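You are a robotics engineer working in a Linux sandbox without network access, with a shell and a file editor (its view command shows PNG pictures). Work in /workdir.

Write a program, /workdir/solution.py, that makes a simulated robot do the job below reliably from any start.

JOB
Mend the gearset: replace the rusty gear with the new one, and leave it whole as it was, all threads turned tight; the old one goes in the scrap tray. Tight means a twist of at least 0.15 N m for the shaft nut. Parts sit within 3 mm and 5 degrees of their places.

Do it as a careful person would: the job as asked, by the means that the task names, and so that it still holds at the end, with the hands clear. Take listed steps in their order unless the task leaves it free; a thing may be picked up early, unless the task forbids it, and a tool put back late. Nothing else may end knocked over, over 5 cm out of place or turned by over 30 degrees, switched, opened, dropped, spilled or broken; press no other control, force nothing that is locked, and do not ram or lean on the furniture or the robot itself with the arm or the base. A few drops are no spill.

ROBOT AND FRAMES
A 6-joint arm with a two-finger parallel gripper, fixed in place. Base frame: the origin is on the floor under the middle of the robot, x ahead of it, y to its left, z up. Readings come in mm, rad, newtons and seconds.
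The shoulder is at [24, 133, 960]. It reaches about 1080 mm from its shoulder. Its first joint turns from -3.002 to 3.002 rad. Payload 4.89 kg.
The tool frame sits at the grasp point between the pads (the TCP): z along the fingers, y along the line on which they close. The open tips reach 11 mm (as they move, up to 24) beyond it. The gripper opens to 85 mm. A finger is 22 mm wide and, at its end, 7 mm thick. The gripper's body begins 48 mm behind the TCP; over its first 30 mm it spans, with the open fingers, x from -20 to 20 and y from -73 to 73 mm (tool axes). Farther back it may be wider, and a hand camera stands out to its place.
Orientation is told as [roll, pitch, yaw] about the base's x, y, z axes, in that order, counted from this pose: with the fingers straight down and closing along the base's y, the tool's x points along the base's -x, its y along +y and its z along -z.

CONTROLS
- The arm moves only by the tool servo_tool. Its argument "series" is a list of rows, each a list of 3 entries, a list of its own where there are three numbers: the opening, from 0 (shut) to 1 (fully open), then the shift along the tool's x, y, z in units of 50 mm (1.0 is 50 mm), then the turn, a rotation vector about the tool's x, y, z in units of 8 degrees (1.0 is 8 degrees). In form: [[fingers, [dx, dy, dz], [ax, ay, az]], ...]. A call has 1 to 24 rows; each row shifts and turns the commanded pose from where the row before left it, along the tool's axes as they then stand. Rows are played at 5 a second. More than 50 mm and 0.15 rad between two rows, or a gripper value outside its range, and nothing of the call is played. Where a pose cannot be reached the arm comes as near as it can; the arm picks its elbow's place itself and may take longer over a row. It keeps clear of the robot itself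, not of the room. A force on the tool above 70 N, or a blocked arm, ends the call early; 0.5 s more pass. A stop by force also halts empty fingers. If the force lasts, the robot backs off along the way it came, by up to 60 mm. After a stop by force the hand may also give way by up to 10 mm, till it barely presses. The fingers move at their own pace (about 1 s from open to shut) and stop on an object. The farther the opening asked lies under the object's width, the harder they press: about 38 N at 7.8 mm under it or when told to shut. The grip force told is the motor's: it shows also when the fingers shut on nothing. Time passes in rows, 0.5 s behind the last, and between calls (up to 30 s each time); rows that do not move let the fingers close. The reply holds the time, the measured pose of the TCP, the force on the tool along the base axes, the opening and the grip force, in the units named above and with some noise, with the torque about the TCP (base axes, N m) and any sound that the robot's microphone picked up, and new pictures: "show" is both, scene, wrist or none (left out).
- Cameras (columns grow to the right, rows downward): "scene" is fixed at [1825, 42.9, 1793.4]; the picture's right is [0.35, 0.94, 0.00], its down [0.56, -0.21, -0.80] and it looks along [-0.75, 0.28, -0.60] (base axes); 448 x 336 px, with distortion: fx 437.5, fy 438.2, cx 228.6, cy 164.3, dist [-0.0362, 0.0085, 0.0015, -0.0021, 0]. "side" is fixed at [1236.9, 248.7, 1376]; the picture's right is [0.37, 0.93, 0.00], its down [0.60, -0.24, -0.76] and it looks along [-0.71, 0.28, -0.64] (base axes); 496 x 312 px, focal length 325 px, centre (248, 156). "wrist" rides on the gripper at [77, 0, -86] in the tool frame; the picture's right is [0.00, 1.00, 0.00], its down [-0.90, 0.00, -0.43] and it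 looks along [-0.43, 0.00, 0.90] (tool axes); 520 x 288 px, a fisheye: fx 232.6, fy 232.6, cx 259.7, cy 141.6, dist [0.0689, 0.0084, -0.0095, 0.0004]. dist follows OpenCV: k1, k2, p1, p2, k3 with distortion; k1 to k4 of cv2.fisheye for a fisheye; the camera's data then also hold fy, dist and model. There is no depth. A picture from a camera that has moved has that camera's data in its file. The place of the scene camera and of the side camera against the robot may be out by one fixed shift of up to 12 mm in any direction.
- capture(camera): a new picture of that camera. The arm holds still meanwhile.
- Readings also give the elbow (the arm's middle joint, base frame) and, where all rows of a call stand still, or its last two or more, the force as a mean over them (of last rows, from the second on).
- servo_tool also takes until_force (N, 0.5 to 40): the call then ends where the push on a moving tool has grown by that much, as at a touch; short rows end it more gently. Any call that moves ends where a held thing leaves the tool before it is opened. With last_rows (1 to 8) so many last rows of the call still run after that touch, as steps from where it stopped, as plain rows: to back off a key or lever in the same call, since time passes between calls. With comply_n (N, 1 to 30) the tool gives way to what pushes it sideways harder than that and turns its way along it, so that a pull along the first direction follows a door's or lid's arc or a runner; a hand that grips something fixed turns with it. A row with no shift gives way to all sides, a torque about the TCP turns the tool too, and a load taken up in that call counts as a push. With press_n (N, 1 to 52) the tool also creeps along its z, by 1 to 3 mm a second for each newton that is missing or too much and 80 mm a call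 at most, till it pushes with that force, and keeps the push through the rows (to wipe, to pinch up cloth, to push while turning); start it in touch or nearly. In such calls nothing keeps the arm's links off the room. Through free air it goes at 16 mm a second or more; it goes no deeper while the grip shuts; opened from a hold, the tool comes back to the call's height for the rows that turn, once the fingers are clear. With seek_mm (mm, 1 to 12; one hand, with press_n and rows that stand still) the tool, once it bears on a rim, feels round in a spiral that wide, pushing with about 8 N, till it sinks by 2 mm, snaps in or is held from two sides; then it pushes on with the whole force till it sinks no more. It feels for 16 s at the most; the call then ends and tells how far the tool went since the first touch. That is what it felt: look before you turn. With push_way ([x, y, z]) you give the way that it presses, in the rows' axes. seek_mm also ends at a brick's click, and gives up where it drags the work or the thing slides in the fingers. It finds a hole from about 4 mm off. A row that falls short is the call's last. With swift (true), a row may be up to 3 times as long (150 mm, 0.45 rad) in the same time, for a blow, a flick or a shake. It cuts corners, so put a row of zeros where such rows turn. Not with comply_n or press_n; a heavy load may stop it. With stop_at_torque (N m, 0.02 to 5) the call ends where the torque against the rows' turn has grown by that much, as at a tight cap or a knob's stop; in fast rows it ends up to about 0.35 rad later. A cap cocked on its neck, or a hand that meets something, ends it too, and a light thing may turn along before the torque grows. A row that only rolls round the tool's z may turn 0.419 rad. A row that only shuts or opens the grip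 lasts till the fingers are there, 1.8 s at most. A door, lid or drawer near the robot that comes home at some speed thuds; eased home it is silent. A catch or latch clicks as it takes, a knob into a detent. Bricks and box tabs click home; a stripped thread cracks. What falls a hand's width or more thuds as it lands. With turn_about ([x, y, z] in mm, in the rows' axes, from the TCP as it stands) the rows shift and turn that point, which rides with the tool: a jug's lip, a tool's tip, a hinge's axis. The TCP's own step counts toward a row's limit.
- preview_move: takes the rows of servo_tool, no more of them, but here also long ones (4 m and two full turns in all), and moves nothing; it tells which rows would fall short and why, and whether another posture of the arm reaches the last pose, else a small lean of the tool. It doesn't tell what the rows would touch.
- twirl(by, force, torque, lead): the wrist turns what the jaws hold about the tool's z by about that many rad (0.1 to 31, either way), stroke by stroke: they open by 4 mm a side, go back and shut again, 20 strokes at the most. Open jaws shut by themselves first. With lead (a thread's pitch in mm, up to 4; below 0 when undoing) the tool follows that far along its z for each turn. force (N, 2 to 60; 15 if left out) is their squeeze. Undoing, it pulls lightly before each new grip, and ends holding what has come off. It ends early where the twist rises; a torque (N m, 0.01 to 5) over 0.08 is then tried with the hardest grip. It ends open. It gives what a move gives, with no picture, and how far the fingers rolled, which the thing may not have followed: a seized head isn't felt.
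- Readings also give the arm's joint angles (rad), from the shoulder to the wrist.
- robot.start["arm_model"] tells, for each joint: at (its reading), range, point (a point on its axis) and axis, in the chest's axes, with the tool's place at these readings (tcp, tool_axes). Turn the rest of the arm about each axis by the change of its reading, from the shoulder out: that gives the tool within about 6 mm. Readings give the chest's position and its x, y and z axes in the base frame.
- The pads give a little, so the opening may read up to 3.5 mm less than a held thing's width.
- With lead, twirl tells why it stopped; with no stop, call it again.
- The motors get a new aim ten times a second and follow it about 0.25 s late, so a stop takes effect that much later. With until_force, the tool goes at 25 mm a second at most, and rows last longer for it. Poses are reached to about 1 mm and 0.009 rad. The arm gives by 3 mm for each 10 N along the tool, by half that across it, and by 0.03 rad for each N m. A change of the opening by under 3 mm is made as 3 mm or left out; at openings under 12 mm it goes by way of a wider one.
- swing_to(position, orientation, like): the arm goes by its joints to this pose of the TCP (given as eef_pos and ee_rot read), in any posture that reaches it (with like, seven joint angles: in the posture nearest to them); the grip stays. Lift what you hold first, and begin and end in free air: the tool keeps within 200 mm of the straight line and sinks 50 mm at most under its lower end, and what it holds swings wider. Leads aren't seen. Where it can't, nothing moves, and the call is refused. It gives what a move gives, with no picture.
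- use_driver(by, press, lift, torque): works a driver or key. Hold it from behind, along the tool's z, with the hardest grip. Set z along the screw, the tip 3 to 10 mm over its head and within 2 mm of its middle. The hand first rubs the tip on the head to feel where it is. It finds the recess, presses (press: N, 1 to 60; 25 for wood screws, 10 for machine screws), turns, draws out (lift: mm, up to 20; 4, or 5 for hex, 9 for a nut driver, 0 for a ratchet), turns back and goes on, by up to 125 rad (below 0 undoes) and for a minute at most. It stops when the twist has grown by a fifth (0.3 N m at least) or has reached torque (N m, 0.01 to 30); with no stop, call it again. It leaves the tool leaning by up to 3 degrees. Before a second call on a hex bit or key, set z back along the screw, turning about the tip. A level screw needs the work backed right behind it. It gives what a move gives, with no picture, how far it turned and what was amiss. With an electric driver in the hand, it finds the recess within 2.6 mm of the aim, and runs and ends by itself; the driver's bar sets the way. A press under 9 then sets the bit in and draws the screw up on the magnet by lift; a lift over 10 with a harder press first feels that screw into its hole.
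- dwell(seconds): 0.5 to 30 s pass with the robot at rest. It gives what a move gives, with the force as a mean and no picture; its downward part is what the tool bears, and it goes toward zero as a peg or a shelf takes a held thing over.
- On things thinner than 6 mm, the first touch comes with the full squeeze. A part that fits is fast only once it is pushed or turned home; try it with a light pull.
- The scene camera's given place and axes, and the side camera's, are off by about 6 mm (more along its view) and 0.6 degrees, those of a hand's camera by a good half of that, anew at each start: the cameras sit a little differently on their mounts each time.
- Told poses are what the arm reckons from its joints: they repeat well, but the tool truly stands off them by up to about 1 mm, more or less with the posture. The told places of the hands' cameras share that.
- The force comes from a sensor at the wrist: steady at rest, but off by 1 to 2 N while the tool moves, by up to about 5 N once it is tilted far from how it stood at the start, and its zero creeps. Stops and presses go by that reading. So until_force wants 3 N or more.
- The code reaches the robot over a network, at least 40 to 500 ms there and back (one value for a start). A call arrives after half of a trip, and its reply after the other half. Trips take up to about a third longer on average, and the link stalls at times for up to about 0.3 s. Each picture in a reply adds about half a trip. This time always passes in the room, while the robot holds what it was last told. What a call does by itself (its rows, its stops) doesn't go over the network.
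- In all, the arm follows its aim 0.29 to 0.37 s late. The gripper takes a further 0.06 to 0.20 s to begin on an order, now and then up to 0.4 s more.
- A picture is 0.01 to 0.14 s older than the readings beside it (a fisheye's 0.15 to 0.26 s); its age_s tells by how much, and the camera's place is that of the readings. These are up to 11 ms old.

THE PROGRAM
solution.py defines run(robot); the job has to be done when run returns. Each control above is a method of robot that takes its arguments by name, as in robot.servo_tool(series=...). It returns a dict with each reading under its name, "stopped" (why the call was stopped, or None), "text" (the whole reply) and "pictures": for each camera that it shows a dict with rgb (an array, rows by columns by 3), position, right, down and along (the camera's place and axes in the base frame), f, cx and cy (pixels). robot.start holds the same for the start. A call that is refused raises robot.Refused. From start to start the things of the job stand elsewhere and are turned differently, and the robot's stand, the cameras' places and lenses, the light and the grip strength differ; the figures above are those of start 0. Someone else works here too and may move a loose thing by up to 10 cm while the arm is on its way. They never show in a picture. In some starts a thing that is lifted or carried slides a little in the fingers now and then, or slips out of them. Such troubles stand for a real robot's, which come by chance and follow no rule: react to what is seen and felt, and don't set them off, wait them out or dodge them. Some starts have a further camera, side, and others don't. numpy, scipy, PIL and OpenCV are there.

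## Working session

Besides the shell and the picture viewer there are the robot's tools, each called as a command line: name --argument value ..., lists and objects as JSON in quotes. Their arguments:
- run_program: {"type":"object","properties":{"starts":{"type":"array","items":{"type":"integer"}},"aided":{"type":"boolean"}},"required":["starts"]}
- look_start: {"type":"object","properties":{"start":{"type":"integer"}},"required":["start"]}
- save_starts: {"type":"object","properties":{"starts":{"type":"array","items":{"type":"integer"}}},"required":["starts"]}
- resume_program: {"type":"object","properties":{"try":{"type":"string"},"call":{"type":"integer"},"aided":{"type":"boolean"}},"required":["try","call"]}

Start 0 reads:
t: 0.0
eef_pos: [443.0, 241.5, 1002.3]
ee_rot: [0.002, 0.0, 0.0]
force: [0.0, -0.2, 0.0]
ft_torque: [0.02, -0.01, -0.01]
opening: 85.1
grip_force: 0.1
joint angles: [0.262, -0.08, 0.0, 2.014, 1.934, 1.569, 0.26]
elbow: [25.0, -2.0, 1383.8]
chest position: [0.0, -0.1, 960.0]
chest axes: [[1.0, 0.0, 0.0], [0.0, 1.0, 0.0], [0.0, 0.0, 1.0]]
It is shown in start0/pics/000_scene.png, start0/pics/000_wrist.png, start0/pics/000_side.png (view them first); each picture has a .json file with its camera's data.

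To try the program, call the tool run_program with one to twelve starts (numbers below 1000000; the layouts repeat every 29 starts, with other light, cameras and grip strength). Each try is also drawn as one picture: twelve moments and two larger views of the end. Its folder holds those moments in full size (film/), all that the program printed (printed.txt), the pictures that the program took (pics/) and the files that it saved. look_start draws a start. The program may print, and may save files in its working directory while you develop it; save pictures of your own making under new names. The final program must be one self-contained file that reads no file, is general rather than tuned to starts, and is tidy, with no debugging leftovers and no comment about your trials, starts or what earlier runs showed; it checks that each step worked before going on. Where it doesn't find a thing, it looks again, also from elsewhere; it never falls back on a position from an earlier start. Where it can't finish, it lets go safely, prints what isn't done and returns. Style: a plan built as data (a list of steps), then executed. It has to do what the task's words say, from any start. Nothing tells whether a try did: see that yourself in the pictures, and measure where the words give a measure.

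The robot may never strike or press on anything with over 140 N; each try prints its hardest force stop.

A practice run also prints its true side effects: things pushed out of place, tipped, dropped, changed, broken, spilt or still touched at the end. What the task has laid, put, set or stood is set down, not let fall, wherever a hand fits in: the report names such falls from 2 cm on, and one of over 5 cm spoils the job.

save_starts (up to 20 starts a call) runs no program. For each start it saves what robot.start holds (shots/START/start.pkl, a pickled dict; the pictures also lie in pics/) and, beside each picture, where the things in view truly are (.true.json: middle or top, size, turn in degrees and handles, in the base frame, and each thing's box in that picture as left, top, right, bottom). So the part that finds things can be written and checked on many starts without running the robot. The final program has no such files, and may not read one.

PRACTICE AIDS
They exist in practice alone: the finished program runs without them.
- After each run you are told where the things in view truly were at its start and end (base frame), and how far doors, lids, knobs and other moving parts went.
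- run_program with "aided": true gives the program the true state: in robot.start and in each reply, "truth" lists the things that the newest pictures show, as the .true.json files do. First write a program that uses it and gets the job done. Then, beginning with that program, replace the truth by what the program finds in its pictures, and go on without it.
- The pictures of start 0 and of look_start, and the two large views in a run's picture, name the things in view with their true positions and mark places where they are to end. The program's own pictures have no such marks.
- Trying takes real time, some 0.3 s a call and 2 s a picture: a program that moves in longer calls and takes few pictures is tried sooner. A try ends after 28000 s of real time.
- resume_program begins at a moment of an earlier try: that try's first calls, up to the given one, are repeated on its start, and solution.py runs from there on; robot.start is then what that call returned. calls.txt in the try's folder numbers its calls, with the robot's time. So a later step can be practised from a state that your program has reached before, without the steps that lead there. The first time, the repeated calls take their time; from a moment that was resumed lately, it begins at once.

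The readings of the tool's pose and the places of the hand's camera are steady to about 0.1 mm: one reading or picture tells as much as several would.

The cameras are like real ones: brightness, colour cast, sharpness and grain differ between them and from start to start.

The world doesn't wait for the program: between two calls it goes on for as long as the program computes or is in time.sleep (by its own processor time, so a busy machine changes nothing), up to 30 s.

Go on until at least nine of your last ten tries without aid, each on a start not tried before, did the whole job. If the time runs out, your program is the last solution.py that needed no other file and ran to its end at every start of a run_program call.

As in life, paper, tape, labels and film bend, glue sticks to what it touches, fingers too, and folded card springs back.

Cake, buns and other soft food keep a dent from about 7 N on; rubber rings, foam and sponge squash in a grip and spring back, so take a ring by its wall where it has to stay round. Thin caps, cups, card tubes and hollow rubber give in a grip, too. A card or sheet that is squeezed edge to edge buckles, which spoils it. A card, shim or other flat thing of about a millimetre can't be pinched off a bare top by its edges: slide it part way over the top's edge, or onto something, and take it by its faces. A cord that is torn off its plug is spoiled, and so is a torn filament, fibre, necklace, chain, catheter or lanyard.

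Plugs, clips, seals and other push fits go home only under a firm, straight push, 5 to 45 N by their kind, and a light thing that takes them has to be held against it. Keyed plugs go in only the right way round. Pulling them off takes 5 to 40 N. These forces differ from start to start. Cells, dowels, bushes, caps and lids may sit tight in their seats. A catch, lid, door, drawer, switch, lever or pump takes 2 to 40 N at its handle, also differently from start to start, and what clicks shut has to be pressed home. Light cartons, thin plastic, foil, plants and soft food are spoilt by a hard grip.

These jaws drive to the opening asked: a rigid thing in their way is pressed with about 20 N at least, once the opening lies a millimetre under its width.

```bash
cd /workdir; ls -laR . | head -50; cat start0/pics/*.json; nproc; free -g; python3 -c "import cv2, scipy, numpy; print(cv2.__version__, scipy.__version__, numpy.__version__)"
```

```text
.:
total 16
drwxr-xr-x  4 agent agent 4096 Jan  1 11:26 .
drwxr-xr-x 22 root  root  4096 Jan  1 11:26 ..
drwxr-xr-x  2 agent agent 4096 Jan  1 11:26 pics
drwxr-xr-x  3 agent agent 4096 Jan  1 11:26 start0

./pics:
total 8
drwxr-xr-x 2 agent agent 4096 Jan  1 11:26 .
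drwxr-xr-x 4 agent agent 4096 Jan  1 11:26 ..

./start0:
total 12
drwxr-xr-x 3 agent agent 4096 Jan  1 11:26 .
drwxr-xr-x 4 agent agent 4096 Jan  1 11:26 ..
drwxr-xr-x 2 agent agent 4096 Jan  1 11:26 pics

./start0/pics:
total 728
drwxr-xr-x 2 agent agent   4096 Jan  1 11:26 .
drwxr-xr-x 3 agent agent   4096 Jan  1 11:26 ..
-rw-r--r-- 1 agent agent    273 Jan  1  1970 000_scene.json
-rw-r--r-- 1 agent agent 243359 Jan  1  1970 000_scene.png
-rw-r--r-- 1 agent agent    195 Jan  1  1970 000_side.json
-rw-r--r-- 1 agent agent 238136 Jan  1  1970 000_side.png
-rw-r--r-- 1 agent agent    269 Jan  1  1970 000_wrist.json
-rw-r--r-- 1 agent agent 235554 Jan  1  1970 000_wrist.png
{"position": [1825.0, 42.9, 1793.4], "right": [0.3459, 0.9383, 0.0], "down": [0.5619, -0.2072, -0.8008], "along": [-0.7514, 0.277, -0.5989], "f": 437.5, "cx": 228.6, "cy": 164.3, "fy": 438.2, "dist": [-0.0362, 0.0085, 0.0015, -0.0021, 0], "model": "radial", "age_s": 0.045}{"position": [1236.9, 248.7, 1376.0], "right": [0.3683, 0.9297, 0.0], "down": [0.5988, -0.2372, -0.7649], "along": [-0.7112, 0.2817, -0.6441], "f": 325.1, "cx": 248.0, "cy": 156.0, "age_s": 0.04}{"position": [365.9, 241.3, 1088.2], "right": [0.0009, 1.0, 0.0017], "down": [0.9024, -0.0014, 0.4309], "along": [0.4309, 0.0012, -0.9024], "f": 232.6, "cx": 259.7, "cy": 141.6, "fy": 232.6, "dist": [0.0689, 0.0084, -0.0095, 0.0004], "model": "fisheye", "age_s": 0.245}2
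               total        used        free      shared  buff/cache   available
Mem:               3           0           3           0           0           3
Swap:              0           0           0
4.12.0 1.16.1 2.3.5
```

View /workdir/start0/pics/000_scene.png

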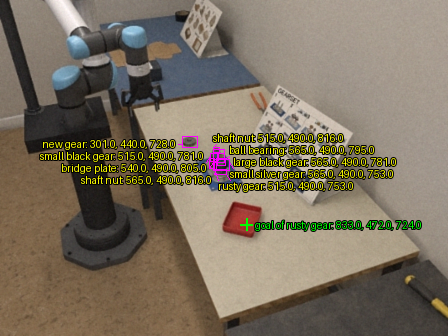

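View /workdir/start0/pics/000_wrist.png

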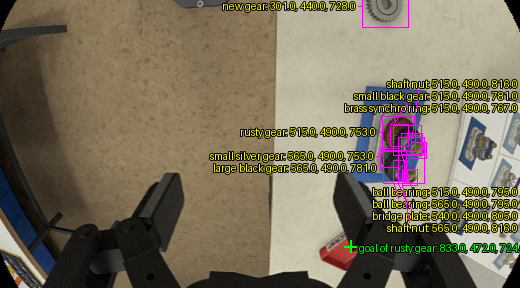

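View /workdir/start0/pics/000_side.png

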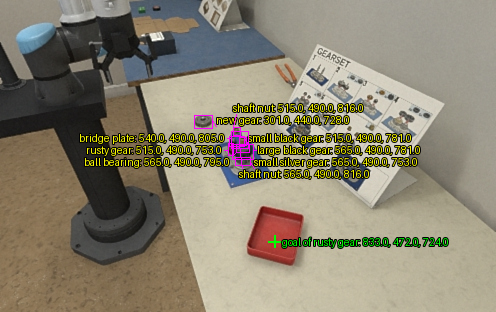

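save_starts --starts '[0,1,2,3,4,5,6,7,8,9,10,11,12,13,14]'

```text
shots/0: start.pkl, pics/000_scene.true.json, pics/000_wrist.true.json, pics/000_side.true.json
shots/1: start.pkl, pics/000_scene.true.json, pics/000_wrist.true.json, pics/000_side.true.json
shots/2: start.pkl, pics/000_scene.true.json, pics/000_wrist.true.json, pics/000_side.true.json
shots/3: start.pkl, pics/000_scene.true.json, pics/000_wrist.true.json, pics/000_side.true.json
shots/4: start.pkl, pics/000_scene.true.json, pics/000_wrist.true.json, pics/000_side.true.json
shots/5: start.pkl, pics/000_scene.true.json, pics/000_wrist.true.json, pics/000_side.true.json
shots/6: start.pkl, pics/000_scene.true.json, pics/000_wrist.true.json, pics/000_side.true.json
shots/7: start.pkl, pics/000_scene.true.json, pics/000_wrist.true.json, pics/000_side.true.json
shots/8: start.pkl, pics/000_scene.true.json, pics/000_wrist.true.json, pics/000_side.true.json
shots/9: start.pkl, pics/000_scene.true.json, pics/000_wrist.true.json, pics/000_side.true.json
shots/10: start.pkl, pics/000_scene.true.json, pics/000_wrist.true.json, pics/000_side.true.json
shots/11: start.pkl, pics/000_scene.true.json, pics/000_wrist.true.json, pics/000_side.true.json
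shots/12: start.pkl, pics/000_scene.true.json, pics/000_wrist.true.json, pics/000_side.true.json
shots/13: start.pkl, pics/000_scene.true.json, pics/000_wrist.true.json, pics/000_side.true.json
shots/14: start.pkl, pics/000_scene.true.json, pics/000_wrist.true.json, pics/000_side.true.json
```

```bash
cd /workdir; ls -R . | head -80
```

```text
.:
pics
shots
start0

./pics:

./shots:
0
1
10
11
12
13
14
2
3
4
5
6
7
8
9

./shots/0:
pics
start.pkl

./shots/0/pics:
000_scene.json
000_scene.png
000_scene.true.json
000_side.json
000_side.png
000_side.true.json
000_wrist.json
000_wrist.png
000_wrist.true.json

./shots/1:
pics
start.pkl

./shots/1/pics:
000_scene.json
000_scene.png
000_scene.true.json
000_side.json
000_side.png
000_side.true.json
000_wrist.json
000_wrist.png
000_wrist.true.json

./shots/10:
pics
start.pkl

./shots/10/pics:
000_scene.json
000_scene.png
000_scene.true.json
000_side.json
000_side.png
000_side.true.json
000_wrist.json
000_wrist.png
000_wrist.true.json

./shots/11:
pics
start.pkl

./shots/11/pics:
000_scene.json
000_scene.png
000_scene.true.json
000_side.json
000_side.png
000_side.true.json
```

```bash
cd /workdir; for c in scene wrist side; do echo $c; cat shots/0/pics/000_$c.true.json; echo; done; python3 -c "
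import pickle
d=pickle.load(open('shots/0/start.pkl','rb'))
for k,v in d.items():
    if k=='pictures':
        for c,p in v.items(): print(c,{a:(b if a!='rgb' else b.shape) for a,b in p.items()})
    else: print(k,repr(v))
"
```

```text
scene
{"time_s": 0.0, "things": [{"name": "small silver gear", "centre": [565.0, 490.0, 753.0], "size": [41.0, 41.0, 16.0], "yaw": 0.0, "tilt": 0, "foot_top_z": [745.0, 761.0], "box": [215, 169, 226, 174]}, {"name": "new gear", "centre": [301.0, 440.0, 728.0], "size": [57.0, 57.0, 16.0], "yaw": 82.0, "tilt": 0, "foot_top_z": [720.0, 736.0], "box": [182, 136, 197, 147]}, {"name": "brass synchro ring", "centre": [515.0, 490.0, 767.0], "size": [42.0, 42.0, 12.0], "yaw": 0.0, "tilt": 0, "foot_top_z": [761.0, 773.0]}, {"name": "large black gear", "centre": [565.0, 490.0, 781.0], "size": [55.0, 55.0, 16.0], "yaw": 0.0, "tilt": 0, "foot_top_z": [773.0, 789.0], "box": [213, 159, 229, 170]}, {"name": "small black gear", "centre": [515.0, 490.0, 781.0], "size": [43.0, 43.0, 16.0], "yaw": 0.0, "tilt": 0, "foot_top_z": [773.0, 789.0], "box": [210, 153, 217, 161]}, {"name": "ball bearing", "centre": [515.0, 490.0, 795.0], "size": [35.0, 35.0, 12.0], "yaw": 0.0, "tilt": 0, "foot_top_z": [789.0, 801.0]}, {"name": "ball bearing", "centre": [565.0, 490.0, 795.0], "size": [35.0, 35.0, 12.0], "yaw": 0.0, "tilt": 0, "foot_top_z": [789.0, 801.0], "box": [216, 158, 225, 165]}, {"name": "bridge plate", "centre": [540.0, 490.0, 805.0], "size": [80.0, 30.0, 9.0], "yaw": 0.0, "tilt": 0, "foot_top_z": [801.0, 810.0], "box": [213, 149, 224, 162]}, {"name": "shaft nut", "centre": [515.0, 490.0, 816.0], "size": [22.0, 20.0, 13.0], "yaw": 0.0, "tilt": 0, "foot_top_z": [810.0, 823.0], "box": [213, 147, 219, 152]}, {"name": "shaft nut", "centre": [565.0, 490.0, 816.0],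 "size": [22.0, 20.0, 13.0], "yaw": 0.0, "tilt": 0, "foot_top_z": [810.0, 823.0], "box": [218, 153, 224, 159]}, {"name": "rusty gear", "centre": [515.0, 490.0, 753.0], "size": [57.0, 57.0, 16.0], "yaw": 0.0, "tilt": 0, "foot_top_z": [745.0, 761.0], "box": [209, 158, 214, 168]}, {"name": "scrap", "top": [833.0, 472.0, 724.0], "size": [124.0, 104.0], "yaw": -38.0}]}
wrist
{"time_s": 0.0, "things": [{"name": "small silver gear", "centre": [565.0, 490.0, 753.0], "size": [41.0, 41.0, 16.0], "yaw": 0.0, "tilt": 0, "foot_top_z": [745.0, 761.0], "box": [380, 148, 398, 167]}, {"name": "new gear", "centre": [301.0, 440.0, 728.0], "size": [57.0, 57.0, 16.0], "yaw": 82.0, "tilt": 0, "foot_top_z": [720.0, 736.0], "box": [362, -21, 408, 27]}, {"name": "brass synchro ring", "centre": [515.0, 490.0, 767.0], "size": [42.0, 42.0, 12.0], "yaw": 0.0, "tilt": 0, "foot_top_z": [761.0, 773.0], "box": [390, 124, 408, 146]}, {"name": "large black gear", "centre": [565.0, 490.0, 781.0], "size": [55.0, 55.0, 16.0], "yaw": 0.0, "tilt": 0, "foot_top_z": [773.0, 789.0], "box": [383, 150, 406, 183]}, {"name": "small black gear", "centre": [515.0, 490.0, 781.0], "size": [43.0, 43.0, 16.0], "yaw": 0.0, "tilt": 0, "foot_top_z": [773.0, 789.0], "box": [393, 125, 421, 155]}, {"name": "ball bearing", "centre": [515.0, 490.0, 795.0], "size": [35.0, 35.0, 12.0], "yaw": 0.0, "tilt": 0, "foot_top_z": [789.0, 801.0], "box": [401, 133, 422, 154]}, {"name": "ball bearing", "centre": [565.0, 490.0, 795.0], "size": [35.0, 35.0, 12.0], "yaw": 0.0, "tilt": 0, "foot_top_z": [789.0, 801.0], "box": [393, 160, 404, 181]}, {"name": "bridge plate", "centre": [540.0, 490.0, 805.0], "size": [80.0, 30.0, 9.0], "yaw": 0.0, "tilt": 0, "foot_top_z": [801.0, 810.0], "box": [398, 137, 424, 183]}, {"name": "shaft nut", "centre": [515.0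, 490.0, 816.0], "size": [22.0, 20.0, 13.0], "yaw": 0.0, "tilt": 0, "foot_top_z": [810.0, 823.0], "box": [411, 142, 426, 158]}, {"name": "shaft nut", "centre": [565.0, 490.0, 816.0], "size": [22.0, 20.0, 13.0], "yaw": 0.0, "tilt": 0, "foot_top_z": [810.0, 823.0], "box": [402, 169, 417, 185]}, {"name": "rusty gear", "centre": [515.0, 490.0, 753.0], "size": [57.0, 57.0, 16.0], "yaw": 0.0, "tilt": 0, "foot_top_z": [745.0, 761.0], "box": [382, 116, 415, 151]}, {"name": "scrap", "top": [833.0, 472.0, 724.0], "size": [124.0, 104.0], "yaw": -38.0}]}
side
{"time_s": 0.0, "things": [{"name": "small silver gear", "centre": [565.0, 490.0, 753.0], "size": [41.0, 41.0, 16.0], "yaw": 0.0, "tilt": 0, "foot_top_z": [745.0, 761.0], "box": [235, 157, 250, 165]}, {"name": "new gear", "centre": [301.0, 440.0, 728.0], "size": [57.0, 57.0, 16.0], "yaw": 82.0, "tilt": 0, "foot_top_z": [720.0, 736.0], "box": [194, 115, 212, 128]}, {"name": "brass synchro ring", "centre": [515.0, 490.0, 767.0], "size": [42.0, 42.0, 12.0], "yaw": 0.0, "tilt": 0, "foot_top_z": [761.0, 773.0]}, {"name": "large black gear", "centre": [565.0, 490.0, 781.0], "size": [55.0, 55.0, 16.0], "yaw": 0.0, "tilt": 0, "foot_top_z": [773.0, 789.0], "box": [232, 144, 253, 159]}, {"name": "small black gear", "centre": [515.0, 490.0, 781.0], "size": [43.0, 43.0, 16.0], "yaw": 0.0, "tilt": 0, "foot_top_z": [773.0, 789.0], "box": [229, 136, 244, 146]}, {"name": "ball bearing", "centre": [515.0, 490.0, 795.0], "size": [35.0, 35.0, 12.0], "yaw": 0.0, "tilt": 0, "foot_top_z": [789.0, 801.0]}, {"name": "ball bearing", "centre": [565.0, 490.0, 795.0], "size": [35.0, 35.0, 12.0], "yaw": 0.0, "tilt": 0, "foot_top_z": [789.0, 801.0], "box": [236, 144, 249, 152]}, {"name": "bridge plate", "centre": [540.0, 490.0, 805.0], "size": [80.0, 30.0,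 9.0], "yaw": 0.0, "tilt": 0, "foot_top_z": [801.0, 810.0], "box": [231, 131, 248, 148]}, {"name": "shaft nut", "centre": [515.0, 490.0, 816.0], "size": [22.0, 20.0, 13.0], "yaw": 0.0, "tilt": 0, "foot_top_z": [810.0, 823.0], "box": [233, 127, 240, 135]}, {"name": "shaft nut", "centre": [565.0, 490.0, 816.0], "size": [22.0, 20.0, 13.0], "yaw": 0.0, "tilt": 0, "foot_top_z": [810.0, 823.0], "box": [239, 137, 246, 145]}, {"name": "rusty gear", "centre": [515.0, 490.0, 753.0], "size": [57.0, 57.0, 16.0], "yaw": 0.0, "tilt": 0, "foot_top_z": [745.0, 761.0], "box": [228, 143, 233, 155]}, {"name": "scrap", "top": [833.0, 472.0, 724.0], "size": [124.0, 104.0], "yaw": -38.0}]}
stopped None
text 't: 0.0\neef_pos: [443.0, 241.5, 1002.3]\nee_rot: [0.002, 0.0, 0.0]\nforce: [0.0, -0.2, 0.0]\nft_torque: [0.02, -0.01, -0.01]\nopening: 85.1\ngrip_force: 0.1\njoint angles: [0.262, -0.08, 0.0, 2.014, 1.934, 1.569, 0.26]\nelbow: [25.0, -2.0, 1383.8]\nchest position: [0.0, -0.1, 960.0]\nchest axes: [[1.0, 0.0, 0.0], [0.0, 1.0, 0.0], [0.0, 0.0, 1.0]]'
t 0.0
eef_pos [443.0, 241.5, 1002.3]
ee_rot [0.002, 0.0, 0.0]
force [0.0, -0.2, 0.0]
ft_torque [0.02, -0.01, -0.01]
opening 85.1
grip_force 0.1
joint angles [0.262, -0.08, 0.0, 2.014, 1.934, 1.569, 0.26]
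elbow [25.0, -2.0, 1383.8]
chest position [0.0, -0.1, 960.0]
chest axes [[1.0, 0.0, 0.0], [0.0, 1.0, 0.0], [0.0, 0.0, 1.0]]
scene {'position': array([1825. ,   42.9, 1793.4]), 'right': array([0.3459, 0.9383, 0.    ]), 'down': array([ 0.5619, -0.2072, -0.8008]), 'along': array([-0.7514,  0.277 , -0.5989]), 'f': 437.5, 'cx': 228.6, 'cy': 164.3, 'fy': 438.2, 'dist': array([-0.0362,  0.0085,  0.0015, -0.0021,  0.    ]), 'model': 'radial', 'age_s': 0.045, 'rgb': (336, 448, 3)}
wrist {'position': array([ 365.9,  241.3, 1088.2]), 'right': array([9.0e-04, 1.0e+00, 1.7e-03]), 'down': array([ 0.9024, -0.0014,  0.4309]), 'along': array([ 0.4309,  0.0012, -0.9024]), 'f': 232.6, 'cx': 259.7, 'cy': 141.6, 'fy': 232.6, 'dist': array([ 0.0689,  0.0084, -0.0095,  0.0004]), 'model': 'fisheye', 'age_s': 0.245, 'rgb': (288, 520, 3)}
side {'position': array([1236.9,  248.7, 1376. ]), 'right': array([0.3683, 0.9297, 0.    ]), 'down': array([ 0.5988, -0.2372, -0.7649]), 'along': array([-0.7112,  0.2817, -0.6441]), 'f': 325.1, 'cx': 248.0, 'cy': 156.0, 'age_s': 0.04, 'rgb': (312, 496, 3)}
arm_model {'at': [0.26145, -0.08081, 0.0, 2.01428, 1.93382, 1.5694, 0.26058], 'range': [[-2.96706, 2.96706], [-1.65806, 1.95477], [0.0, 0.0], [0.03491, 2.86234], [-1.15192, 4.76475], [-2.96706, 2.96706], [-3.05433, 3.05433]], 'point': [[60.0, 0.0, 0.0], [24.3, 133.3, 0.0], [24.3, 133.3, 0.0], [25.0, -2.1, 423.6], [379.1, 92.6, 284.5], [346.3, 215.3, 284.5], [442.9, 241.3, 184.6]], 'axis': [[0.0, 0.0, 1.0], [-0.2584, 0.966, 0.0], [0.0, 0.0, 0.0], [-0.2584, 0.966, 0.0], [0.2584, -0.966, 0.0], [-0.966, -0.2584, -0.0003], [-0.0001, 0.0014, -1.0]], 'slides': [False, False, False, False, False, False, False], 'tcp': [442.9, 241.5, 42.5], 'tool_axes': [[-1.0, -0.0007, 0.0001], [-0.0007, 1.0, 0.0014], [-0.0001, 0.0014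, -1.0]]}
```

```bash
cd /workdir; mkdir -p v; python3 -c "
from PIL import Image
for c in ['side','wrist']:
    im=Image.open(f'shots/0/pics/000_{c}.png'); im.resize((im.width*3,im.height*3),Image.LANCZOS).save(f'v/{c}0.png')
"
```

```text
(no output)
```

View /workdir/v/side0.png

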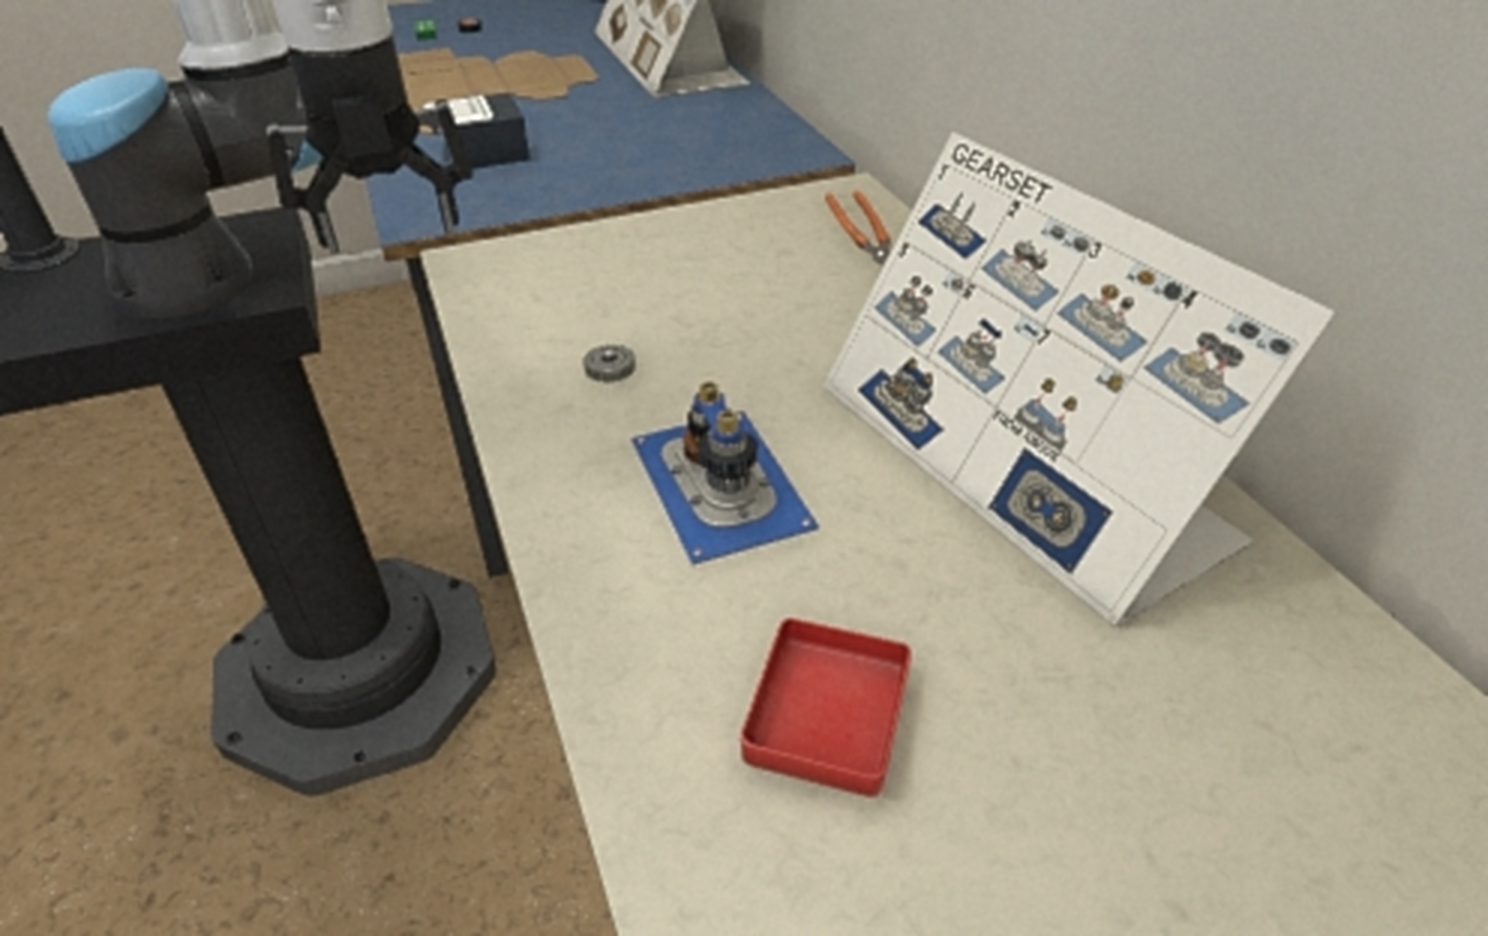

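View /workdir/v/wrist0.png

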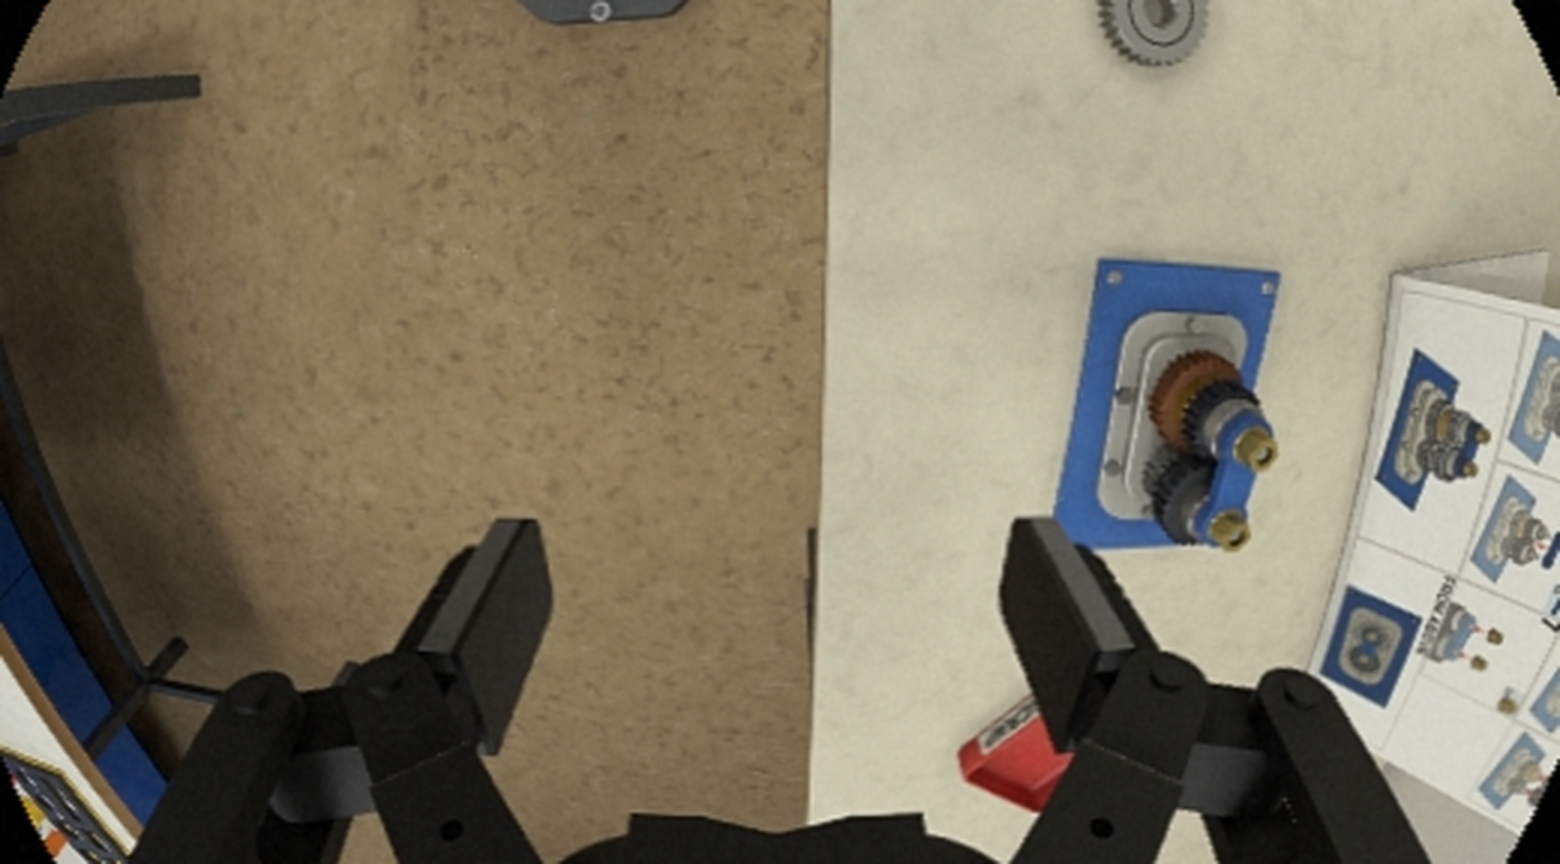

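save_starts --starts '[15,16,17,18,19,20,21,22,23,24,25,26,27,28]'

```text
shots/15: start.pkl, pics/000_scene.true.json, pics/000_wrist.true.json, pics/000_side.true.json
shots/16: start.pkl, pics/000_scene.true.json, pics/000_wrist.true.json, pics/000_side.true.json
shots/17: start.pkl, pics/000_scene.true.json, pics/000_wrist.true.json, pics/000_side.true.json
shots/18: start.pkl, pics/000_scene.true.json, pics/000_wrist.true.json, pics/000_side.true.json
shots/19: start.pkl, pics/000_scene.true.json, pics/000_wrist.true.json, pics/000_side.true.json
shots/20: start.pkl, pics/000_scene.true.json, pics/000_wrist.true.json, pics/000_side.true.json
shots/21: start.pkl, pics/000_scene.true.json, pics/000_wrist.true.json, pics/000_side.true.json
shots/22: start.pkl, pics/000_scene.true.json, pics/000_wrist.true.json, pics/000_side.true.json
shots/23: start.pkl, pics/000_scene.true.json, pics/000_wrist.true.json, pics/000_side.true.json
shots/24: start.pkl, pics/000_scene.true.json, pics/000_wrist.true.json, pics/000_side.true.json
shots/25: start.pkl, pics/000_scene.true.json, pics/000_wrist.true.json, pics/000_side.true.json
shots/26: start.pkl, pics/000_scene.true.json, pics/000_wrist.true.json, pics/000_side.true.json
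shots/27: start.pkl, pics/000_scene.true.json, pics/000_wrist.true.json, pics/000_side.true.json
shots/28: start.pkl, pics/000_scene.true.json, pics/000_wrist.true.json, pics/000_side.true.json
```

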